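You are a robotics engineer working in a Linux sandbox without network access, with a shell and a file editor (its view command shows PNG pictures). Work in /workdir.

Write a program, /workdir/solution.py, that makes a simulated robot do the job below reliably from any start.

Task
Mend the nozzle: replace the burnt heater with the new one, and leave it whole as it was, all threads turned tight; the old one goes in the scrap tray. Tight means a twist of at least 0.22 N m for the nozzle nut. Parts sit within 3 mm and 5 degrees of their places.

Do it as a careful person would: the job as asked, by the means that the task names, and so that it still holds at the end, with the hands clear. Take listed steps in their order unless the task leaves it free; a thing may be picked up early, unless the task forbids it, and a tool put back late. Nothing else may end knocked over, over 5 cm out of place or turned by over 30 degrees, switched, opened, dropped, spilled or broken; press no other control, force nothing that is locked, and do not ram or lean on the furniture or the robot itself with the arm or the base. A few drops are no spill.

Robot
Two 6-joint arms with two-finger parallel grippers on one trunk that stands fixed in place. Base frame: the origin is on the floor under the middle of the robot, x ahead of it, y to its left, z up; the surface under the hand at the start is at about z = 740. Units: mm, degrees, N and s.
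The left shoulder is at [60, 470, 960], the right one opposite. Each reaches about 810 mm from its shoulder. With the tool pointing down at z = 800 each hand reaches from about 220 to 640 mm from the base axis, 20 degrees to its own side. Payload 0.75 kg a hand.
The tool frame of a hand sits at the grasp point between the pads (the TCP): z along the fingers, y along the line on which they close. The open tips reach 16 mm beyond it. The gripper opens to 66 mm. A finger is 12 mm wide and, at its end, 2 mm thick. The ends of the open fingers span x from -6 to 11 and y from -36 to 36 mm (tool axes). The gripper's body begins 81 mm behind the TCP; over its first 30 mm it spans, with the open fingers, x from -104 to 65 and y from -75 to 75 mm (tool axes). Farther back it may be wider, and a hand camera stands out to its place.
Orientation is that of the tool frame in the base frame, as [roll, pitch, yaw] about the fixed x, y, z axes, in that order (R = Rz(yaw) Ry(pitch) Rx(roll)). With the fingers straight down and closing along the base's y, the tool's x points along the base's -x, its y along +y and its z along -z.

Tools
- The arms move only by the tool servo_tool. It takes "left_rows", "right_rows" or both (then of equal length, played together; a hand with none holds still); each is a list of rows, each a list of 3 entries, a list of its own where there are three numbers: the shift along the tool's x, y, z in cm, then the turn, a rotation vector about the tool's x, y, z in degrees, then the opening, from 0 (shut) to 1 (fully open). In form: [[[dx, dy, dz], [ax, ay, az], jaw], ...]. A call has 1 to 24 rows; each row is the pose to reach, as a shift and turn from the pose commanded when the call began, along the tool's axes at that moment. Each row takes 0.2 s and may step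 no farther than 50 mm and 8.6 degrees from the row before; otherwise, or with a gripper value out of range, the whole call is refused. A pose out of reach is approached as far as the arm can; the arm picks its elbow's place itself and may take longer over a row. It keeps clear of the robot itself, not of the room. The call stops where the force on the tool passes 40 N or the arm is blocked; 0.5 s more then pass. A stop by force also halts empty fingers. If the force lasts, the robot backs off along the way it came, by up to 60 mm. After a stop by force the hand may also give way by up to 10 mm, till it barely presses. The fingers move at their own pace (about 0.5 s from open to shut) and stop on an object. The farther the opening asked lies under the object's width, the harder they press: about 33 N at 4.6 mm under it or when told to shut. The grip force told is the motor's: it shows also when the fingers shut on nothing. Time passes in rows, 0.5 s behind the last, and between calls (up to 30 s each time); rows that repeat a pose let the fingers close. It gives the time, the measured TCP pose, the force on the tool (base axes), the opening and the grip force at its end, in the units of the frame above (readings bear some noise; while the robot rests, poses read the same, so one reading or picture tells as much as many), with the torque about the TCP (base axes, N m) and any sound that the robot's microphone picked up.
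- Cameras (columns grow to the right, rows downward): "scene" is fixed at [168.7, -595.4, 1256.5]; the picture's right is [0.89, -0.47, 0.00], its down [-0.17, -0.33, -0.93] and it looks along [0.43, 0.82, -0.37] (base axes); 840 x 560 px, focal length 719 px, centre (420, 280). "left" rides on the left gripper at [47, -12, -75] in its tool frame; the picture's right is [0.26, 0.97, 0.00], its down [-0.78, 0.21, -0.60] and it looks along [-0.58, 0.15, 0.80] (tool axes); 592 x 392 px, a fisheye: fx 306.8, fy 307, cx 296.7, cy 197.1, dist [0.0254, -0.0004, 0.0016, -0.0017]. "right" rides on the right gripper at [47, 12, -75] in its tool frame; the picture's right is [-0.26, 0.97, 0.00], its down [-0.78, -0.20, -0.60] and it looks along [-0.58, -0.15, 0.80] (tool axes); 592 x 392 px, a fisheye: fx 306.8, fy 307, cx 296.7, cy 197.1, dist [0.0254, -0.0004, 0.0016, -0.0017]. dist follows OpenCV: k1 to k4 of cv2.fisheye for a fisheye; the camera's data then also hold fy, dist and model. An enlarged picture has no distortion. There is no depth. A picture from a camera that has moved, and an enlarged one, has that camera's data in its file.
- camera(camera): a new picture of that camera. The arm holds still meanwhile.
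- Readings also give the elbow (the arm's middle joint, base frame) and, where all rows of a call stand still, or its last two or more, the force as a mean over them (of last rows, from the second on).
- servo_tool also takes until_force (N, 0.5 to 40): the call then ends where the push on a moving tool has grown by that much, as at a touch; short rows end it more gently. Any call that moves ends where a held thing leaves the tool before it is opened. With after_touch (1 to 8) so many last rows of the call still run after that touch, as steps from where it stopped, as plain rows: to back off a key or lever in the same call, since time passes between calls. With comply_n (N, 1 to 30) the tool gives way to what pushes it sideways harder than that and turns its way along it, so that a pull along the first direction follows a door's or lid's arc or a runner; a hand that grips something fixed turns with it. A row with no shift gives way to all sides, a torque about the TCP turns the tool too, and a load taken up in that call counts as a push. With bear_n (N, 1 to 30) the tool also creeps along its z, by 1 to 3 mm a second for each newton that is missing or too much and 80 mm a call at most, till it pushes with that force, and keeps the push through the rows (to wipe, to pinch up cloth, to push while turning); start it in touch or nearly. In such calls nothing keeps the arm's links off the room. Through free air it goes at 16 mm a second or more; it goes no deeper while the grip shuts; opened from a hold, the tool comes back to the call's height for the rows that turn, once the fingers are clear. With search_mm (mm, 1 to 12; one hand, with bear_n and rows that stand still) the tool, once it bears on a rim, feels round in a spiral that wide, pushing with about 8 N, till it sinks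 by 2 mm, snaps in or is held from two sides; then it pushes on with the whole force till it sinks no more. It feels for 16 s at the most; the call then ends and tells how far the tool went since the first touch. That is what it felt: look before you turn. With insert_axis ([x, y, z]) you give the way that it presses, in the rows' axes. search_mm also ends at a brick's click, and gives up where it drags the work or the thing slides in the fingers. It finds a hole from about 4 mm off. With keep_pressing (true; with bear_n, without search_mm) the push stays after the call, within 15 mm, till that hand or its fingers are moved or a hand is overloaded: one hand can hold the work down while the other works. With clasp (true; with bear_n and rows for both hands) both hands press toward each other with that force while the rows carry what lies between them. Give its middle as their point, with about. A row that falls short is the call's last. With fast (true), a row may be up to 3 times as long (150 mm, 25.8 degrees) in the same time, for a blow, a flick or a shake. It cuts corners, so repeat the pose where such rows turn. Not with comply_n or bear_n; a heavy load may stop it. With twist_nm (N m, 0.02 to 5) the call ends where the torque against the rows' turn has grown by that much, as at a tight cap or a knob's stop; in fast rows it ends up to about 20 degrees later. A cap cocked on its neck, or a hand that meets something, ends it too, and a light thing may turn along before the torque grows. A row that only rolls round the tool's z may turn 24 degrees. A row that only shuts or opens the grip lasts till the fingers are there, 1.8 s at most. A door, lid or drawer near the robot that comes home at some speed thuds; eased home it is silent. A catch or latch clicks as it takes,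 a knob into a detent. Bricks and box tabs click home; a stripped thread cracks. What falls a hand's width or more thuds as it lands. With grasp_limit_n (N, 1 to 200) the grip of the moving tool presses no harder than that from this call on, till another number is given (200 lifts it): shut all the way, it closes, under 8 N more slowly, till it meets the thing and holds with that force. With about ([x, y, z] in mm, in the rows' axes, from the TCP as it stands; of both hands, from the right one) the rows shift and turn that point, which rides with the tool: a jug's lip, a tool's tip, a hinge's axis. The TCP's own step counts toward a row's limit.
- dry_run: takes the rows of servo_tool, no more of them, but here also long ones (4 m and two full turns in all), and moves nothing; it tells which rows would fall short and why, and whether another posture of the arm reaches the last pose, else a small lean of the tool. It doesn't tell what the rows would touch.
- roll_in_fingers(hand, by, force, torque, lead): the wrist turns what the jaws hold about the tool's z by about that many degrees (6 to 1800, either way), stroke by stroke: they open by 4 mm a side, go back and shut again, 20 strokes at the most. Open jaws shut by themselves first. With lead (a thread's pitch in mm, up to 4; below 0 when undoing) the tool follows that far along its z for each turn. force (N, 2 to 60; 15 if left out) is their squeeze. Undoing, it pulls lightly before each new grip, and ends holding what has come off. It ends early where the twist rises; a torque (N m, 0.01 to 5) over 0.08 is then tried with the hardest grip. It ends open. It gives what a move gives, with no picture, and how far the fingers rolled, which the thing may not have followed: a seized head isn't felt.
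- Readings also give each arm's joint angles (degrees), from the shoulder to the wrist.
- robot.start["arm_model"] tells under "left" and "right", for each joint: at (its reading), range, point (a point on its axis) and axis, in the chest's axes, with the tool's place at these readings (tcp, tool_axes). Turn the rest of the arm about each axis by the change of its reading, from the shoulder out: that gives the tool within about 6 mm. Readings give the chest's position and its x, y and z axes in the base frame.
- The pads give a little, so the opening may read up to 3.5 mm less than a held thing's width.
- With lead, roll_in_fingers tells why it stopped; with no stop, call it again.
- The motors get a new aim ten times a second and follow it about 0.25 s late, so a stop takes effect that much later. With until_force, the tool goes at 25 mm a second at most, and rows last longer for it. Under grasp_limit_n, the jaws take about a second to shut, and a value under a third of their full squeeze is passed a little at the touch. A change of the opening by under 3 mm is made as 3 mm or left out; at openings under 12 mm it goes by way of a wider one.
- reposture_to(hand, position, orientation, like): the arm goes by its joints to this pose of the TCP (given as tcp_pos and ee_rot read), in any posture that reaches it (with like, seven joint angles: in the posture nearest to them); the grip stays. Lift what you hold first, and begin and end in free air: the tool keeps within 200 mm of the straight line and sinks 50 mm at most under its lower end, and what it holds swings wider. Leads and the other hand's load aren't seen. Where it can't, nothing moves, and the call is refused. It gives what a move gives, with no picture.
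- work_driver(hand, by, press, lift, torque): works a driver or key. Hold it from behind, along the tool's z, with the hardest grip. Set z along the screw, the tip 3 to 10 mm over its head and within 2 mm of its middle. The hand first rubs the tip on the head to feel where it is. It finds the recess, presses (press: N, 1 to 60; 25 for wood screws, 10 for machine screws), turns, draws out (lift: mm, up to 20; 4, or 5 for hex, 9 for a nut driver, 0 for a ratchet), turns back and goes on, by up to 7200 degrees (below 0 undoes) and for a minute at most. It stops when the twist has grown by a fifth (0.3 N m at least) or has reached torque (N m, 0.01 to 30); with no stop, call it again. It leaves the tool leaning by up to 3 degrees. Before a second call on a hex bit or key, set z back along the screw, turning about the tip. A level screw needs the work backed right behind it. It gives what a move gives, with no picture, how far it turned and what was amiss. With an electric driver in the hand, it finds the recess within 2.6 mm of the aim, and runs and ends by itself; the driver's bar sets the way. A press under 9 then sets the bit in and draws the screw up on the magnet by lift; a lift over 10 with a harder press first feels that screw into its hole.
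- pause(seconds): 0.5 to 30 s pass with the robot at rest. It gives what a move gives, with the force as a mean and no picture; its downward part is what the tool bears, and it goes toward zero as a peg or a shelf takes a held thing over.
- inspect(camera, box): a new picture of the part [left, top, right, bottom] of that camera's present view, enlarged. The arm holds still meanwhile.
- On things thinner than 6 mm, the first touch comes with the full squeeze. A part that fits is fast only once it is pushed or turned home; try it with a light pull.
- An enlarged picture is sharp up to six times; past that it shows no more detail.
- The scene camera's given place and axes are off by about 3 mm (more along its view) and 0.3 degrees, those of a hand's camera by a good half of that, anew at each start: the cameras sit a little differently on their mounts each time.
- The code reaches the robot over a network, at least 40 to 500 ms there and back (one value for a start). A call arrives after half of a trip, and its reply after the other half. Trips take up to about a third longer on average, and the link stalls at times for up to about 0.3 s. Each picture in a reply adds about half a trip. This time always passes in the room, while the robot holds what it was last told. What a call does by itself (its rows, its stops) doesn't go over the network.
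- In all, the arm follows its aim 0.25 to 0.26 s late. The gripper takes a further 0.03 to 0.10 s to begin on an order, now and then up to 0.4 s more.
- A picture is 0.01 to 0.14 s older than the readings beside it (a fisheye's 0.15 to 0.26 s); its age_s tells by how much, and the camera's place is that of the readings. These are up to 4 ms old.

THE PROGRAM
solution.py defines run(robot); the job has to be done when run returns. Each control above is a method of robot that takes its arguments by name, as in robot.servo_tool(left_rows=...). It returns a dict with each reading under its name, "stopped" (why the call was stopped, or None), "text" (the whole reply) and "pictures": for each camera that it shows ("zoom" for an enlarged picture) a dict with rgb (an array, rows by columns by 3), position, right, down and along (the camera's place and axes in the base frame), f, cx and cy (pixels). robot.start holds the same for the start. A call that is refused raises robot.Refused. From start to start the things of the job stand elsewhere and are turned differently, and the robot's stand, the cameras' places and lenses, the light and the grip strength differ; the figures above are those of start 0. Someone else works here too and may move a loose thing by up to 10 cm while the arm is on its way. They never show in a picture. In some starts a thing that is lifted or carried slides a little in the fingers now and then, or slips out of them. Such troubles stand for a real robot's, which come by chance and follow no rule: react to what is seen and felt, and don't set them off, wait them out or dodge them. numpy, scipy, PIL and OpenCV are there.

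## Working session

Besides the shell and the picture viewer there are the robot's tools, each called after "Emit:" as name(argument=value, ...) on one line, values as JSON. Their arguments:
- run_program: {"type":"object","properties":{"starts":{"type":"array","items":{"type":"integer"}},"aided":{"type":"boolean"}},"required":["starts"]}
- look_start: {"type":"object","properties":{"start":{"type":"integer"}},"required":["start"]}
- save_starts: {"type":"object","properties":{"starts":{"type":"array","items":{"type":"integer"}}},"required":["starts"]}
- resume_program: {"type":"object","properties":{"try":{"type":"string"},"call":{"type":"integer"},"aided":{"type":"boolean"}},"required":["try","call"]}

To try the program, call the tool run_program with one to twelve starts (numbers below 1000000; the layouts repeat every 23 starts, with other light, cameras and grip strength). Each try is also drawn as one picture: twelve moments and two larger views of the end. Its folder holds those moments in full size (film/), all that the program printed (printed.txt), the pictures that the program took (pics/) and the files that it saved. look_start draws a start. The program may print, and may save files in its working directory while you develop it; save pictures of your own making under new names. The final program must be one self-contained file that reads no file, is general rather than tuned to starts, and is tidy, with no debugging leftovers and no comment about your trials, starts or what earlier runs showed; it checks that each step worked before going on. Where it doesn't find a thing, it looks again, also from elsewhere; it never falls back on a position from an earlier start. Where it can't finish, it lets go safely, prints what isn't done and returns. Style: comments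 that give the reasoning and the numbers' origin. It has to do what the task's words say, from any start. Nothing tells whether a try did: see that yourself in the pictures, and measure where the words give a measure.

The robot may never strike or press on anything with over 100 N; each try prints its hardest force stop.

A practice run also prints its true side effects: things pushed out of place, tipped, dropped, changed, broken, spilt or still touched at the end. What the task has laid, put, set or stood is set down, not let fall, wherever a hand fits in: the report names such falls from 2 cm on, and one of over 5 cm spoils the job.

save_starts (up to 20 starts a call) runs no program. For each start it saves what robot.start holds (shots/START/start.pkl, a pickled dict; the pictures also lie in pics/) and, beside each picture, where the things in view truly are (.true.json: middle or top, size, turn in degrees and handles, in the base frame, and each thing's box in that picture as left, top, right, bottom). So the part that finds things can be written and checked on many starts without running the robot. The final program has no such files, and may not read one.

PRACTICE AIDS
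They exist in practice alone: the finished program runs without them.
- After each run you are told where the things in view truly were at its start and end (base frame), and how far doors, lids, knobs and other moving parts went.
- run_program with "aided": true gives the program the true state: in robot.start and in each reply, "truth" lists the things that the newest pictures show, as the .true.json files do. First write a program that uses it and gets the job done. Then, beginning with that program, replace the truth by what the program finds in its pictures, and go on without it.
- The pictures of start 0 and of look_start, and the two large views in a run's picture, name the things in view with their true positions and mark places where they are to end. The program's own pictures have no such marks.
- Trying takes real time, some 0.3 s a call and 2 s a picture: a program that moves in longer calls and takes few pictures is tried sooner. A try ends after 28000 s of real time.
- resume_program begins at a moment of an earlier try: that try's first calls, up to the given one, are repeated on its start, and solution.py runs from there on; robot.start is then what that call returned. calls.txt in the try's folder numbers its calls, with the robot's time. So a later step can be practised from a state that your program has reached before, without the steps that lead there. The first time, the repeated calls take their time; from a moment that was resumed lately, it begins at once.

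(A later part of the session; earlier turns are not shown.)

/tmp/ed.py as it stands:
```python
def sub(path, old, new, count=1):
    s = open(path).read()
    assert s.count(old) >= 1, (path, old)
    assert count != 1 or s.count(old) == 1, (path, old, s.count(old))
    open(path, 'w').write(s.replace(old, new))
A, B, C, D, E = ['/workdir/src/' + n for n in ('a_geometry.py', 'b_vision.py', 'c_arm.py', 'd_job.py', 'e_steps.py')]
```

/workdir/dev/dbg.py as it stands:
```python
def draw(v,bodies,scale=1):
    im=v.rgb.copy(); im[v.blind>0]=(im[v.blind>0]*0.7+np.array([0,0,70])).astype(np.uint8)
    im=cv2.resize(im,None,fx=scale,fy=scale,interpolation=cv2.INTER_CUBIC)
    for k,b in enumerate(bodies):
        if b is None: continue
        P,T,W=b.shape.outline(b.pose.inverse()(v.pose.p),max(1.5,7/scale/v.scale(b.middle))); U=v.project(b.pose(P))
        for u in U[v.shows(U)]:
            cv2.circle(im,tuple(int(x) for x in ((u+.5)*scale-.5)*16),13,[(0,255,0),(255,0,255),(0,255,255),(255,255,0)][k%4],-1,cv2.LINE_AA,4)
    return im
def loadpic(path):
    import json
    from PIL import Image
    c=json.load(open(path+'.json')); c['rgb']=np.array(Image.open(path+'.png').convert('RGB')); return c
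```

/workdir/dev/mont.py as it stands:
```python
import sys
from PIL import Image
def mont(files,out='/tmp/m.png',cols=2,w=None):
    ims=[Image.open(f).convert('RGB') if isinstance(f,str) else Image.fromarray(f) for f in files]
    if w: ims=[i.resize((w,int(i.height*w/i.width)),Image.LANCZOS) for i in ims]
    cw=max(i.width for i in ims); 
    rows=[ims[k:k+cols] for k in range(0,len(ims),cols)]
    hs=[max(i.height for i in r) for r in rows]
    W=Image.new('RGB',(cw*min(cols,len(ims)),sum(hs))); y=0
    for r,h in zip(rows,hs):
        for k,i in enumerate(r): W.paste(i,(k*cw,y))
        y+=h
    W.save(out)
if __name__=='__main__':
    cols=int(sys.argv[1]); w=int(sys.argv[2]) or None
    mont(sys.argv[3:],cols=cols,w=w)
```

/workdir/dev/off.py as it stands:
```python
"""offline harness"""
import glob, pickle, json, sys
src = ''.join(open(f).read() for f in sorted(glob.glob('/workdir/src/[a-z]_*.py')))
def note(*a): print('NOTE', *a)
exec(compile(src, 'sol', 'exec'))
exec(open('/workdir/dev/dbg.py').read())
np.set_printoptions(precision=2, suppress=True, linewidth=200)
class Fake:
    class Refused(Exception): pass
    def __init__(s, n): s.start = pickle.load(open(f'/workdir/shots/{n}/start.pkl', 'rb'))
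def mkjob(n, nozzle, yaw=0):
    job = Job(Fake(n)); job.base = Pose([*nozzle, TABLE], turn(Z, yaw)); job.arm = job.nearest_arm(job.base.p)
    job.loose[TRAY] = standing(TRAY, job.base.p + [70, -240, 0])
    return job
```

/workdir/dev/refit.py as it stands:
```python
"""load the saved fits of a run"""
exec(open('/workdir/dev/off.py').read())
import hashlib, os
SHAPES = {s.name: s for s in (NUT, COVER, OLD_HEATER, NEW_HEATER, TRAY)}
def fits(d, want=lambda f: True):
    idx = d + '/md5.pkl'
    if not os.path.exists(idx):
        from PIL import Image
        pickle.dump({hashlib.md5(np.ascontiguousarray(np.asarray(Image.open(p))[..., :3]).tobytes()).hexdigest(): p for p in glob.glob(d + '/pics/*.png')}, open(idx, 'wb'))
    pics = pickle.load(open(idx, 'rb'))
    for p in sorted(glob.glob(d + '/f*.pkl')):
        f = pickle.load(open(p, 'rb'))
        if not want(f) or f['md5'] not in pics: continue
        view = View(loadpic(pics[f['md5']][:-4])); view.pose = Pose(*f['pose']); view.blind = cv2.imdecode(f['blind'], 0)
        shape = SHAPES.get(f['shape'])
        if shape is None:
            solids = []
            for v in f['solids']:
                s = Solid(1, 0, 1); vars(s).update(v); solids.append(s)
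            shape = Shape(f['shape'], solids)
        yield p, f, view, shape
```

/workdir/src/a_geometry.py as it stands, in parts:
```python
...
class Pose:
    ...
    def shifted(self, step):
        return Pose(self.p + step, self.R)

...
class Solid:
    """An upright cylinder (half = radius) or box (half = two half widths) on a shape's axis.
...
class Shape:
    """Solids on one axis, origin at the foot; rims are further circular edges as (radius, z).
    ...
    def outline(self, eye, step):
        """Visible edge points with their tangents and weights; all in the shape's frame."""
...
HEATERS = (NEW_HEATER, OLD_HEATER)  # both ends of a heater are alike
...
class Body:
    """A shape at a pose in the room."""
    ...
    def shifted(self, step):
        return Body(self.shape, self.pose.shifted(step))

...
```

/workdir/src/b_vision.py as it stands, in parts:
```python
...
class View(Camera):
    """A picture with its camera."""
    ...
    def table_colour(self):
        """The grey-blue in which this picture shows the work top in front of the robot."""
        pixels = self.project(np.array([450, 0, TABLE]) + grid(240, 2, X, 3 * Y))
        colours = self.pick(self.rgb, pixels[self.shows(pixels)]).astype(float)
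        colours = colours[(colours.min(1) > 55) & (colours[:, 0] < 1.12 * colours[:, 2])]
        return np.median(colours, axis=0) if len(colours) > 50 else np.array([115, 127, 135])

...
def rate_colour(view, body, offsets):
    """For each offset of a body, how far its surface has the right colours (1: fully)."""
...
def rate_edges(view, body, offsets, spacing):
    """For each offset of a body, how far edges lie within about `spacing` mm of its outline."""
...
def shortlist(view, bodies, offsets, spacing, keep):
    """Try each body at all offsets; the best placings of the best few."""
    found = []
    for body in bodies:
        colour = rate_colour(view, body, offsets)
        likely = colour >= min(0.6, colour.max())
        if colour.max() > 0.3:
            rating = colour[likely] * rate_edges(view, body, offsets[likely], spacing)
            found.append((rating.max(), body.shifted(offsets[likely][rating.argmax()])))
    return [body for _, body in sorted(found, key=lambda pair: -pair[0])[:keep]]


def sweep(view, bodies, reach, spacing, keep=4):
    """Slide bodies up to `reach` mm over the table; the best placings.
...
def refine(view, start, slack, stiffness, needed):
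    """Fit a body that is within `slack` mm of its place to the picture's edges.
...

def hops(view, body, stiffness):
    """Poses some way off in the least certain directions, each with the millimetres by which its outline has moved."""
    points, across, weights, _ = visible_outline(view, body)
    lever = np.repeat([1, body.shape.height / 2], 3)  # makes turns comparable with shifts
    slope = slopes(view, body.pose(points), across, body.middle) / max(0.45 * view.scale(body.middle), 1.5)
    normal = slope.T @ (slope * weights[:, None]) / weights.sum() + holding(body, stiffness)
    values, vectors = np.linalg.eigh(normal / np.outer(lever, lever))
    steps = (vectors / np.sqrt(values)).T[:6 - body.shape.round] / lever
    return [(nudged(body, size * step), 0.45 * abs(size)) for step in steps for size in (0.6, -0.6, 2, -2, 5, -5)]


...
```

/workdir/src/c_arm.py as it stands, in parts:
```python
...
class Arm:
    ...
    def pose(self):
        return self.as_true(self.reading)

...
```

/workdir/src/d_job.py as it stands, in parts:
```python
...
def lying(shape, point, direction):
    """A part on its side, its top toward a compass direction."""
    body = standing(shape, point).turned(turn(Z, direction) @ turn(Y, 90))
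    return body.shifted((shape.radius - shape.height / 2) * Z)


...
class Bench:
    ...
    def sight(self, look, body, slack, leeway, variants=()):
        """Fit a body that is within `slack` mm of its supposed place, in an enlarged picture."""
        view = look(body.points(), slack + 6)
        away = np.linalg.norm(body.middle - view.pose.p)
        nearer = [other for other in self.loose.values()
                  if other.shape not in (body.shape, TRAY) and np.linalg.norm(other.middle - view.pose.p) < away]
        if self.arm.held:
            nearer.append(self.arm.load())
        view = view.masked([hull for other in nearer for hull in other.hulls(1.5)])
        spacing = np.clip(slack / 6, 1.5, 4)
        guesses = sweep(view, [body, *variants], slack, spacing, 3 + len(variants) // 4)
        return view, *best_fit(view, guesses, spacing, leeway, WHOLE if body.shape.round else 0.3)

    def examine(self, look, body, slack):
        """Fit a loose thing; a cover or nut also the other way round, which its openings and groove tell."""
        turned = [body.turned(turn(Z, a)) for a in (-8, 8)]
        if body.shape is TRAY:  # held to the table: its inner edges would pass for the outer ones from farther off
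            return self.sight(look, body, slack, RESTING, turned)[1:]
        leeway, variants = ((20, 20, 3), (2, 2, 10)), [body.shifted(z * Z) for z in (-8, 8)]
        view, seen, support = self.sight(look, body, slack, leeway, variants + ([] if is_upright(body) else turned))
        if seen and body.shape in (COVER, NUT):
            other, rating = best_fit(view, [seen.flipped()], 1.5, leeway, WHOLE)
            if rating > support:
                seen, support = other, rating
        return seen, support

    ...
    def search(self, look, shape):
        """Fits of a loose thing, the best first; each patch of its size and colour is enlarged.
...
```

```bash
cd /workdir; python3 - <<'EOF'
exec(open('/tmp/ed.py').read())
sub(A, """NUT = Shape("nozzle nut", [Solid(17.1, 0.3, 24.7, colour="dark")], [(16.8, 25), (5.8, 25), (17.1, 22), (10.25, 0), (11.5, 0)])""",
"""NUT = Shape("nozzle nut", [Solid(17.05, 0.3, 24.85, colour="dark")], [(5.8, 25), (17.1, 22), (10.25, 0), (11.5, 0)])""")
sub(B, """    \"\"\"Try each body at all offsets; the best placings of the best few.\"\"\"
    found = []
    for body in bodies:
        colour = rate_colour(view, body, offsets)
        likely = colour >= min(0.6, colour.max())
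        if colour.max() > 0.3:
            rating = colour[likely] * rate_edges(view, body, offsets[likely], spacing)
            found.append((rating.max(), body.shifted(offsets[likely][rating.argmax()])))
    return [body for _, body in sorted(found, key=lambda pair: -pair[0])[:keep]]
""", """    \"\"\"Try each body at all offsets; the best placings of the best few, and as many runners-up.

    At this coarse scale a shadow's edge or a streak of light can outdo the true outline.
    \"\"\"
    winners, runners_up = [], []
    for body in bodies:
        colour = rate_colour(view, body, offsets)
        if colour.max() > 0.3:
            likely = colour >= min(0.6, colour.max())
            rating = colour[likely] * rate_edges(view, body, offsets[likely], spacing)
            best = np.argsort(-rating)[:150]
            places = offsets[likely][best]
            beaten = np.tril(np.linalg.norm(places[:, None] - places, axis=2) < 1.5 * spacing, -1).any(1)
            peaks = [(rating[best[k]], body.shifted(places[k])) for k in np.flatnonzero(~beaten)[:4]]
            winners += peaks[:1]
            runners_up += peaks[1:]
    return [body for found in (winners, runners_up) for _, body in sorted(found, key=lambda peak: -peak[0])[:keep]]
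""")
sub(B, """def hops(view, body, stiffness):""", """def rate_rims(view, body):
    \"\"\"Support for a part's openings and groove alone, by which its two ends differ.\"\"\"
    solids = [Solid(body.shape.radius, solid.low, solid.high, 0.0) for solid in body.shape.solids]
    rims = Body(Shape("rims", solids, body.shape.rims), body.pose)
    return refine(view, rims, 0.6, np.repeat([30, 1e5], 3), 0.01)[1]


def hops(view, body, stiffness):""")
sub(D, """        guesses = sweep(view, [body, *variants], slack, spacing, 3 + len(variants) // 4)
""", """        guesses = [body] + sweep(view, [body, *variants], slack, spacing, 3 + len(variants) // 4)
""")
sub(D, """            if rating > support:
                seen, support = other, rating
""", """            if other and rating + rate_rims(view, other) > support + rate_rims(view, seen):
                seen, support = other, rating
""")
EOF
cat > /tmp/t22.py <<'EOF'
exec(open('/workdir/dev/refit.py').read())
import time
job = mkjob(2, (490, -100)); job.loose = {}
true = lying(COVER, [290, -11], 97)
for p, f, view, shape in fits('runs/019_start2', lambda f: f['who'] == 'sight<examine' and f['slack'] == 4 and f['shape'] == 'cover tube' and abs(f['result'][1][2,2]) < .5):
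    if np.linalg.norm(f['result'][0][:2] - [300, -42]) > 40: continue
    for off in ([0, 0, 0], [12, -10, 0], [-15, 5, 0]):
        t = time.time(); b, s = job.examine(lambda *a: view, true.shifted(off), 30)
        print(p[-8:], 'old %.2f' % f['result'][2], off, b.middle, b.pose.axis, '%.2f' % s, '%.1fs' % (time.time() - t))
EOF
python3 /tmp/t22.py
```

```text
f090.pkl old 0.30 [0, 0, 0] [293.68  -9.75 756.4 ] [-0.14  0.99  0.03] 0.62 1.7s
f090.pkl old 0.30 [12, -10, 0] [293.68  -9.76 756.47] [-0.14  0.99  0.03] 0.62 1.6s
f090.pkl old 0.30 [-15, 5, 0] [293.67  -9.77 756.52] [-0.14  0.99  0.03] 0.62 1.6s
f092.pkl old 0.38 [0, 0, 0] [293.66  -9.15 755.88] [-0.14  0.99  0.03] 0.62 2.2s
f092.pkl old 0.38 [12, -10, 0] [293.66  -9.15 755.88] [-0.14  0.99  0.03] 0.62 2.2s
f092.pkl old 0.38 [-15, 5, 0] [293.66  -9.15 755.88] [-0.14  0.99  0.03] 0.62 2.3s
f110.pkl old 0.32 [0, 0, 0] [294.19  -9.58 755.31] [-0.14  0.99  0.04] 0.62 2.2s
f110.pkl old 0.32 [12, -10, 0] [294.2   -9.57 755.27] [-0.14  0.99  0.04] 0.62 2.2s
f110.pkl old 0.32 [-15, 5, 0] [294.2   -9.57 755.27] [-0.14  0.99  0.04] 0.62 2.2s
f126.pkl old 0.28 [0, 0, 0] [293.15  -9.23 754.93] [-0.14  0.99  0.03] 0.62 3.4s
f126.pkl old 0.28 [12, -10, 0] [293.15  -9.24 754.94] [-0.14  0.99  0.03] 0.62 3.4s
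f126.pkl old 0.28 [-15, 5, 0] [293.15  -9.24 754.96] [-0.14  0.99  0.03] 0.62 3.3s
f152.pkl old 0.36 [0, 0, 0] [293.17  -8.59 754.9 ] [-0.13  0.99  0.03] 0.63 2.4s
f152.pkl old 0.36 [12, -10, 0] [293.16  -8.6  754.96] [-0.13  0.99  0.03] 0.63 2.4s
f152.pkl old 0.36 [-15, 5, 0] [293.16  -8.59 754.91] [-0.13  0.99  0.03] 0.63 2.3s
f177.pkl old 0.62 [0, 0, 0] [292.76  -8.6  755.56] [-0.14  0.99  0.03] 0.62 2.3s
f177.pkl old 0.62 [12, -10, 0] [292.76  -8.59 755.5 ] [-0.14  0.99  0.03] 0.62 2.3s
f177.pkl old 0.62 [-15, 5, 0] [292.76  -8.59 755.52] [-0.14  0.99  0.03] 0.62 2.3s
f179.pkl old 0.61 [0, 0, 0] [293.29 -11.6  757.37] [-0.12  0.99  0.03] 0.60 1.7s
f179.pkl old 0.61 [12, -10, 0] [293.29 -11.6  757.36] [-0.12  0.99  0.03] 0.60 1.8s
f179.pkl old 0.61 [-15, 5, 0] [293.29 -11.6  757.37] [-0.12  0.99  0.03] 0.60 1.8s
```

```bash
cd /workdir; awk '/\[833s/,0' runs/019_start7/log.txt | grep "fit f" | python3 -c "
import sys,re
for l in sys.stdin:
    m=re.search(r'\[\s*(-?[\d.]+)\s+(-?[\d.]+)\s+(-?[\d.]+)\s*\] axis',l)
    if m and abs(float(m[1])-550)<50 and abs(float(m[2])+350)<50: print(l[:110].strip())
"; ls runs/019_start7/pics | grep -v "json\|zoom" | tail -16 | tr '\n' ' '
```

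```text
[843s #399] fit f149 examine<search cover tube 0.28 [ 508.34 -398.41  763.12] axis [ -3.08 -57.21] share 1.00
[1049s #510] fit f263 sight<search cover tube 0.18 [ 530.41 -315.95  740.02] axis [-0.01 -0.01] share 0.95
[1049s #516] fit f270 sight<search cover tube 0.18 [ 577.56 -365.53  740.  ] axis [-0. -0.] share 0.59
[1122s #556] fit f304 sight<search cover tube 0.18 [ 511.39 -329.06  739.97] axis [-0.    0.03] share 1.00
[1122s #563] fit f313 sight<search cover tube 0.18 [ 577.92 -370.33  759.23] axis [20.71 53.42] share 0.83
[1146s #573] fit f323 sight<search cover tube 0.15 [ 587.64 -340.14  759.1 ] axis [-56.16  11.34] share 0.48
[1146s #576] fit f326 sight<search cover tube 0.25 [ 587.35 -339.87  759.04] axis [-56.12  11.52] share 0.68
415_scene.png 417_right.png 419_right.png 421_right.png 439_right.png 453_right.png 464_right.png 480_scene.png 506_right.png 525_left.png 538_left.png 559_right.png 574_left.png 587_left.png 605_right.png 621_right.png 
```

```bash
cd /workdir; R=runs/019_start7; python3 dev/mont.py 3 560 $R/pics/439_right.png $R/pics/453_right.png $R/pics/464_right.png $R/pics/480_scene.png $R/pics/605_right.png $R/pics/621_right.png
```

```text
(no output)
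```

View /tmp/m.png

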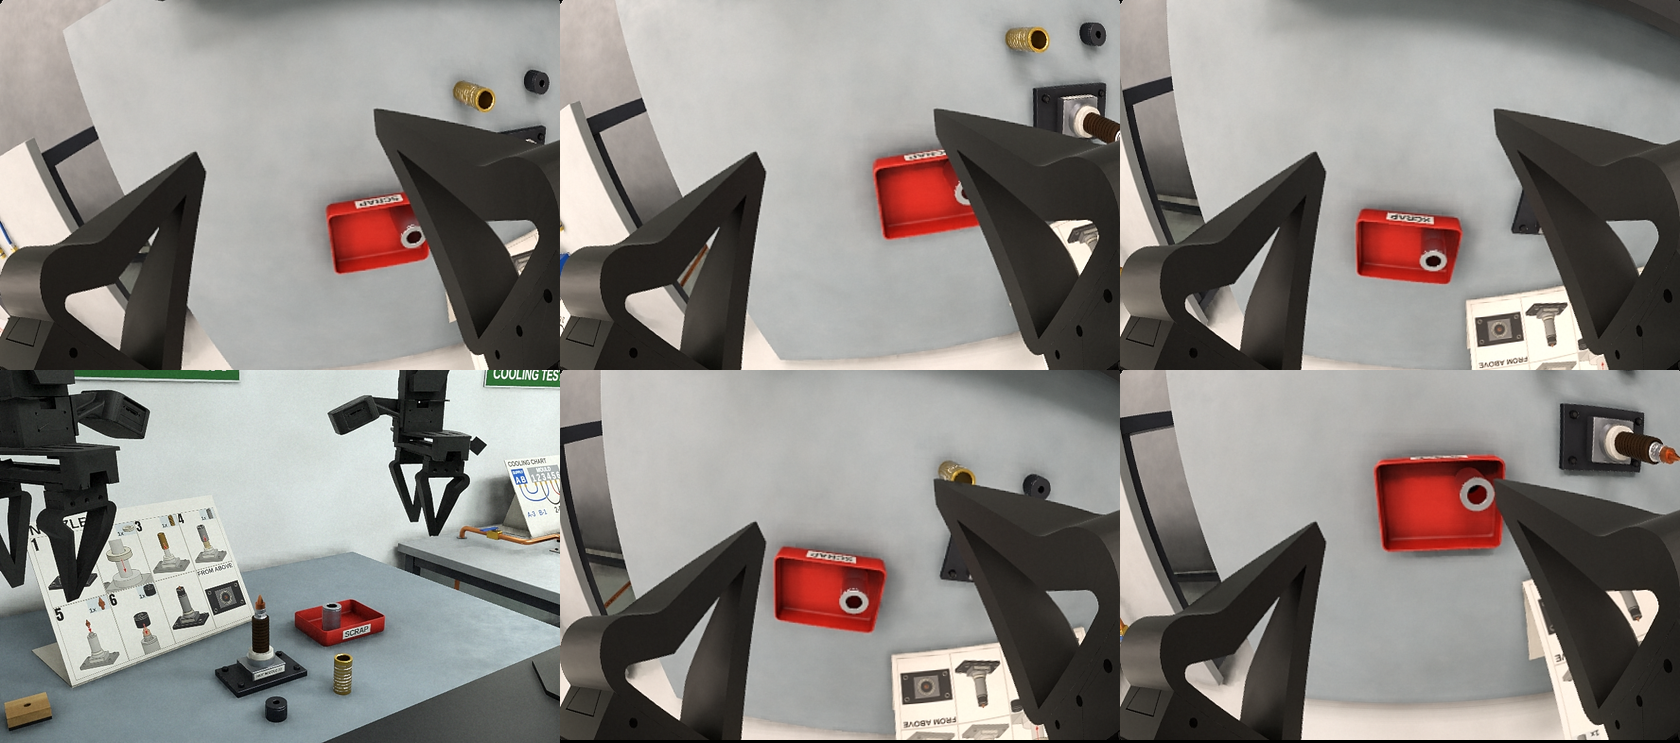

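```bash
cd /workdir; cat > /tmp/t23.py <<'EOF'
exec(open('/workdir/dev/off.py').read())
from PIL import Image
ims=[]
for n, box in (('464_right',(230,200,380,310)),('605_right',(210,170,360,280)),('621_right',(260,80,410,190)),('480_scene',(430,320,580,430))):
    v = View(loadpic('/workdir/runs/019_start7/pics/'+n))
    smooth = cv2.GaussianBlur(v.rgb.astype(np.float32), (0, 0), 1.0)
    r, g, b = ((smooth + 4) / (v.table_colour() + 4)).transpose(2, 0, 1)
    c = lambda a: a[box[1]:box[3], box[0]:box[2]]
    ratio = np.clip(c(r / g) / 8 * 255, 0, 255).astype(np.uint8); light = np.clip(c((r+g+b)/3) * 255, 0, 255).astype(np.uint8)
    ims.append(np.concatenate([c(v.rgb), cv2.applyColorMap(ratio, cv2.COLORMAP_JET)[..., ::-1], np.dstack([light] * 3)], 0))
Image.fromarray(np.concatenate(ims, 1)).resize((1500, 825), 0).save('/tmp/m.png')
EOF
python3 /tmp/t23.py
```

```text
(no output)
```

View /tmp/m.png

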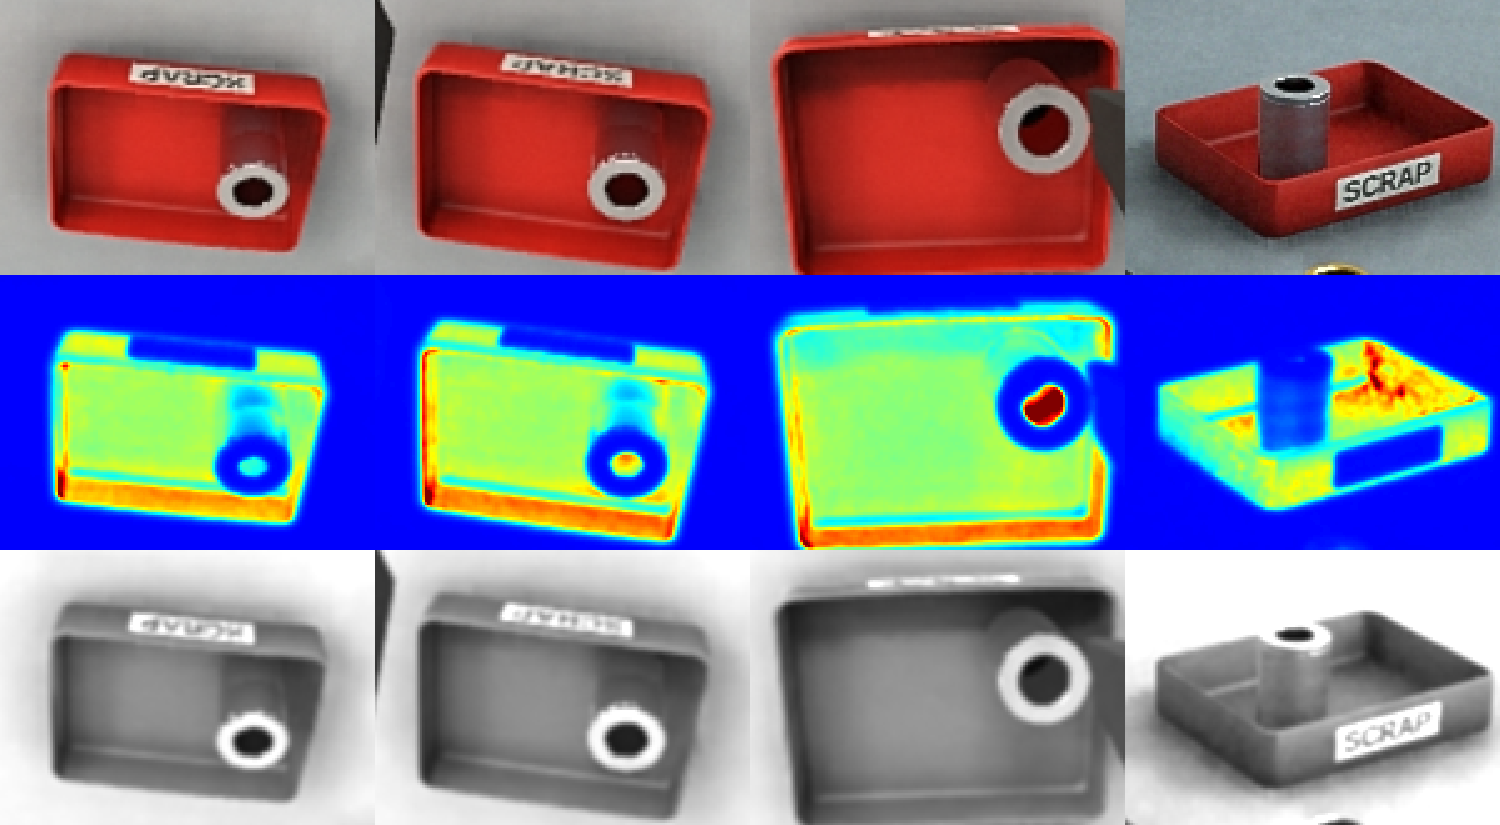

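```bash
cd /workdir; wc -l src/*; cat src/a_geometry.py
```

```text
  283 src/a_geometry.py
  319 src/b_vision.py
  276 src/c_arm.py
  302 src/d_job.py
  474 src/e_steps.py
 1654 total
"""Replace the burnt heater of the hot-runner nozzle.

The nozzle is a stack on a bolted post: ring, heater, cover tube, copper tip, nut.
The tip's collar (17 mm) is slimmer than the thread (20 mm) that heater and cover must
pass anyway, so the tip stays in its seat.  The order is: nut off, cover off, old heater
to the tray, new heater on, cover on, nut on and tight.

The arms are soft and read some millimetres and degrees wrong, while the fits leave about
1 mm.  So every part is measured by fitting its known outline to a picture, the bolted
base serves as the yardstick for the arm, and the joints' friction is offset in each move.

Units: mm, N, N m; angles in degrees unless a name says otherwise.
"""
import collections
import contextlib
import copy
import functools
import itertools

import cv2
import numpy as np
from scipy.spatial import KDTree
from scipy.spatial.transform import Rotation

TABLE = 740.0  # height of the work top, from the robot's description
MIDDLE = np.array([500, 0, TABLE])  # of what the arms can reach
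X, Y, Z = np.eye(3)


class Trouble(Exception):
    """A step did not work; the text says what was seen or felt."""


class Missing(Trouble):
    """No camera shows a thing from anywhere, so that trying again is of no use."""


@contextlib.contextmanager
def another_try():
    """Tell of a trouble and go on to the next round of the loop that this stands in."""
    try:
        yield
    except Missing:
        raise
    except Trouble as trouble:
        print(f"Trying again, since {trouble}.")
        note("TROUBLE", trouble)


# ---------------------------------------------------------------- poses

def turn(axis, degrees):
    """Rotation matrix about a unit axis."""
    return Rotation.from_rotvec(np.radians(degrees) * np.asarray(axis, float)).as_matrix()


def rotvec(matrix):
    """Rotation vector of a matrix, in degrees."""
    return Rotation.from_matrix(matrix).as_rotvec(degrees=True)


def swing(a, b):
    """The smallest rotation that takes unit vector a to unit vector b."""
    normal = np.cross(a, b)
    size = np.linalg.norm(normal)
    if size < 1e-9:
        return np.eye(3) if a @ b > 0 else turn(X, 180)
    return turn(normal / size, np.degrees(np.arctan2(size, a @ b)))


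def bearing(vector):
    """Direction of a vector seen from above."""
    return np.degrees(np.arctan2(vector[1], vector[0]))


def angle_between(a, b):
    return np.degrees(np.arccos(np.clip(a @ b, -1, 1)))


class Pose:
    """A rigid frame: origin p, axes in the columns of R."""

    def __init__(self, p, R=None):
        self.p = np.array(p, float)
        self.R = np.eye(3) if R is None else np.array(R, float)

    def __matmul__(self, other):
        return Pose(self(other.p), self.R @ other.R)

    def __call__(self, points):
        return np.asarray(points, float) @ self.R.T + self.p

    def inverse(self):
        return Pose(-self.R.T @ self.p, self.R.T)

    def shifted(self, step):
        return Pose(self.p + step, self.R)

    def turned(self, rotation, about):
        return Pose(about + rotation @ (self.p - about), rotation @ self.R)

    def towards(self, other, share):
        step = Rotation.from_rotvec(share * rotvec(other.R @ self.R.T), degrees=True)
        return Pose(self.p + share * (other.p - self.p), step.as_matrix() @ self.R)

    @property
    def axis(self):
        return self.R[:, 2]


# ---------------------------------------------------------------- shapes

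class Solid:
    """An upright cylinder (half = radius) or box (half = two half widths) on a shape's axis.

    trust weighs its edges in a fit; colour names the test that its surface should pass.
    """

    def __init__(self, half, low, high, trust=1.0, colour=None):
        self.round = np.isscalar(half)
        self.half = np.array([half, half] if self.round else half, float)
        self.low, self.high, self.trust, self.colour = low, high, trust, colour

    def hides(self, points, eye):
        """Which of the points have this solid between themselves and the eye."""
        skin = 0.15  # points on the solid's own surface must stay visible
        way = eye - points
        way = np.where(np.abs(way) < 1e-9, 1e-9, way)
        first = (np.r_[-self.half, self.low] + skin - points) / way
        last = (np.r_[self.half, self.high] - skin - points) / way
        enter = np.maximum(np.minimum(first, last).max(1), 0)
        leave = np.minimum(np.maximum(first, last).min(1), 1)
        if self.round:
            a = (way[:, :2] ** 2).sum(1)
            b = (points[:, :2] * way[:, :2]).sum(1)
            c = (points[:, :2] ** 2).sum(1) - (self.half[0] - skin) ** 2
            root = np.sqrt(np.maximum(b * b - a * c, 0))
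            enter, leave = np.maximum(enter, (-b - root) / a), np.minimum(leave, (root - b) / a)
        return enter < leave

    def distance(self, points):
        """Distance of points from the solid, negative inside."""
        if self.round:
            sides = [np.hypot(points[:, 0], points[:, 1]) - self.half[0]]
        else:
            sides = list((np.abs(points[:, :2]) - self.half).T)
        gaps = np.array(sides + [np.maximum(self.low - points[:, 2], points[:, 2] - self.high)])
        return np.linalg.norm(np.maximum(gaps, 0), axis=0) + np.minimum(gaps.max(0), 0)

    def hull(self, margin=0.0):
        """Points round the lower rim, then round the upper one, that span the solid."""
        rim = circle_points(1, 0, 0.4)[0][:, :2] if self.round else [(1, 1), (-1, 1), (-1, -1), (1, -1)]
        return np.array([[*(self.half + margin) * xy, z]
                         for z in (self.low - margin, self.high + margin) for xy in rim])

    def edges(self, eye, step):
        """Rims and side outlines as seen from the eye: a list of (points, tangents)."""
        if not self.round:
            c = self.hull()
            return [line_points(c[k + i], c[k + (i + 1) % 4], step) for k in (0, 4) for i in range(4)]
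        radius, away = self.half[0], np.hypot(eye[0], eye[1])
        found = [circle_points(radius, z, step) for z in (self.low, self.high)]
        if away > 1.02 * radius:
            for side in (1, -1):
                foot = radius * turn(Z, bearing(eye) + side * np.degrees(np.arccos(radius / away))) @ X
                found.append(line_points(foot + self.low * Z, foot + self.high * Z, step))
        return found

    def surface(self, eye):
        """Some points on the faces that are turned to the eye."""
        if self.round and abs(eye[2]) > 6 * (np.hypot(eye[0], eye[1]) - self.half[0]):  # seen end on
            return circle_points(self.half[0] - 1.5, self.high if eye[2] > 0 else self.low, 8)[0]
        if self.round:
            return np.array([self.half[0] * turn(Z, bearing(eye) + a) @ X + z * Z for a in (-45, 0, 45)
                             for z in np.linspace(self.low, self.high, 6)[1:-1]])
        return np.array([[i * self.half[0], j * self.half[1], self.high]
                         for i in (-0.8, 0, 0.8) for j in (-0.8, -0.4, 0, 0.4, 0.8)])


def line_points(a, b, step):
    length = np.linalg.norm(b - a)
    count = max(1, int(length / step))
    return a + np.outer((np.arange(count) + 0.5) / count, b - a), np.tile((b - a) / length, (count, 1))


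def circle_points(radius, z, step):
    a = np.linspace(0, 2 * np.pi, max(12, int(2 * np.pi * radius / step)), endpoint=False)
    return (np.c_[radius * np.cos(a), radius * np.sin(a), np.full(len(a), z)],
            np.c_[-np.sin(a), np.cos(a), np.zeros(len(a))])


class Shape:
    """Solids on one axis, origin at the foot; rims are further circular edges as (radius, z).

    mouth is the radius of the opening in the top, through which rims in the bore can be seen.
    """

    def __init__(self, name, solids, rims=(), mouth=0.0):
        self.name, self.solids, self.rims, self.mouth = name, solids, rims, mouth
        self.radius = max(s.half.max() for s in solids)
        self.height = max([s.high for s in solids] + [z for _, z in rims])
        self.round = all(s.round for s in solids)

    def hides(self, points, eye):
        return np.any([s.hides(points, eye) for s in self.solids], axis=0)

    def outline(self, eye, step):
        """Visible edge points with their tangents and weights; all in the shape's frame."""
        pieces = [(p, t, s.trust) for s in self.solids for p, t in s.edges(eye, step)]
        pieces += [(*circle_points(radius, z, step), 1.0) for radius, z in self.rims]
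        points = np.concatenate([p for p, _, _ in pieces])
        tangents = np.concatenate([t for _, t, _ in pieces])
        weights = np.concatenate([np.full(len(p), w) for p, _, w in pieces])
        seen = ~self.hides(points, eye)
        if eye[2] > self.height:
            at_top = points + (eye - points) * (self.height - points[:, 2:]) / (eye[2] - points[:, 2:])
            seen |= np.hypot(at_top[:, 0], at_top[:, 1]) < self.mouth
        return points[seen], tangents[seen], weights[seen]

    def swatches(self, eye):
        """(colour, visible surface points) for each solid with a telling colour."""
        patches = [(s.colour, s.surface(eye)) for s in self.solids if s.colour]
        return [(colour, points[~self.hides(points, eye)]) for colour, points in patches]


# Sizes are those at which the edges show in enlarged pictures, chamfers and windings included.
HEATER_RIMS = [(12.3, 62), (11.3, 61), (12.3, 0)]
NEW_HEATER = Shape("new heater", [Solid(15.15, 0.5, 62, colour="brass")], HEATER_RIMS, 12.3)
OLD_HEATER = Shape("burnt heater", [Solid(15.15, 0.5, 62, colour="dark")], HEATER_RIMS, 12.3)
COVER = Shape("cover tube", [Solid(19.1, 0.3, 67, colour="steel")], [(11.2, 67), (19.1, 63.7), (16.1, 0), (17.1, 0)])
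NUT = Shape("nozzle nut", [Solid(17.05, 0.3, 24.85, colour="dark")], [(5.8, 25), (17.1, 22), (10.25, 0), (11.5, 0)])
HEATERS = (NEW_HEATER, OLD_HEATER)  # both ends of a heater are alike
TRAY = Shape("scrap tray", [Solid((60, 80), 0, 35, colour="red")])

# Heights on the nozzle, above the table.
RING_TOP, POST_TOP, THREAD_TOP, COLLAR_TOP, TIP_TOP = 52.0, 117.0, 131.5, 140.0, 155.0
NUT_SEAT = RING_TOP + COVER.height
PITCH, THREAD_TURNS = 1.5, 4.0
NUT_FREE = NUT_SEAT + PITCH * THREAD_TURNS
# Plate, block, neck, ring, post, thread and the tip's collar and cone.  The ring has some play
# and the thread shows many edges, so they count for less in a fit.
BASE = [Solid((44.65, 69.7), 0.5, 11.5, colour="dark"), Solid((29.5, 33.9), 11.5, 29.5, 0.5), Solid(25, 29.5, 42, 0.5),
        Solid(22.1, 42, RING_TOP, 0.3), Solid(11, RING_TOP, POST_TOP - 1.5),
        Solid(9.8, POST_TOP - 1.5, THREAD_TOP, 0.3), Solid(8.5, THREAD_TOP, COLLAR_TOP - 0.3),
        Solid(5, COLLAR_TOP - 0.3, 144, 0.2), Solid(2.5, 144, TIP_TOP - 2, 0.0)]


def nozzle_shape(stack):
    """The nozzle with the given parts on it; stack maps each part to the height of its foot."""
    parts = [Solid(s.radius, z, z + s.height, 1.0 if s is NUT else 0.2, s.solids[0].colour)
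             for s, z in stack.items()]
    return Shape("nozzle", BASE + parts)


class Body:
    """A shape at a pose in the room."""

    def __init__(self, shape, pose):
        self.shape, self.pose = shape, pose

    @property
    def middle(self):
        return self.pose(Z * self.shape.height / 2)

    def shifted(self, step):
        return Body(self.shape, self.pose.shifted(step))

    def turned(self, rotation):
        return Body(self.shape, self.pose.turned(rotation, self.middle))

    def flipped(self):
        return self.turned(turn(self.pose.R @ X, 180))

    def distance(self, points):
        local = self.pose.inverse()(points)
        return np.min([s.distance(local) for s in self.shape.solids], axis=0)

    def hulls(self, margin=0.0):
        return [self.pose(s.hull(margin)) for s in self.shape.solids]

    def points(self):
        return np.concatenate(self.hulls())
```

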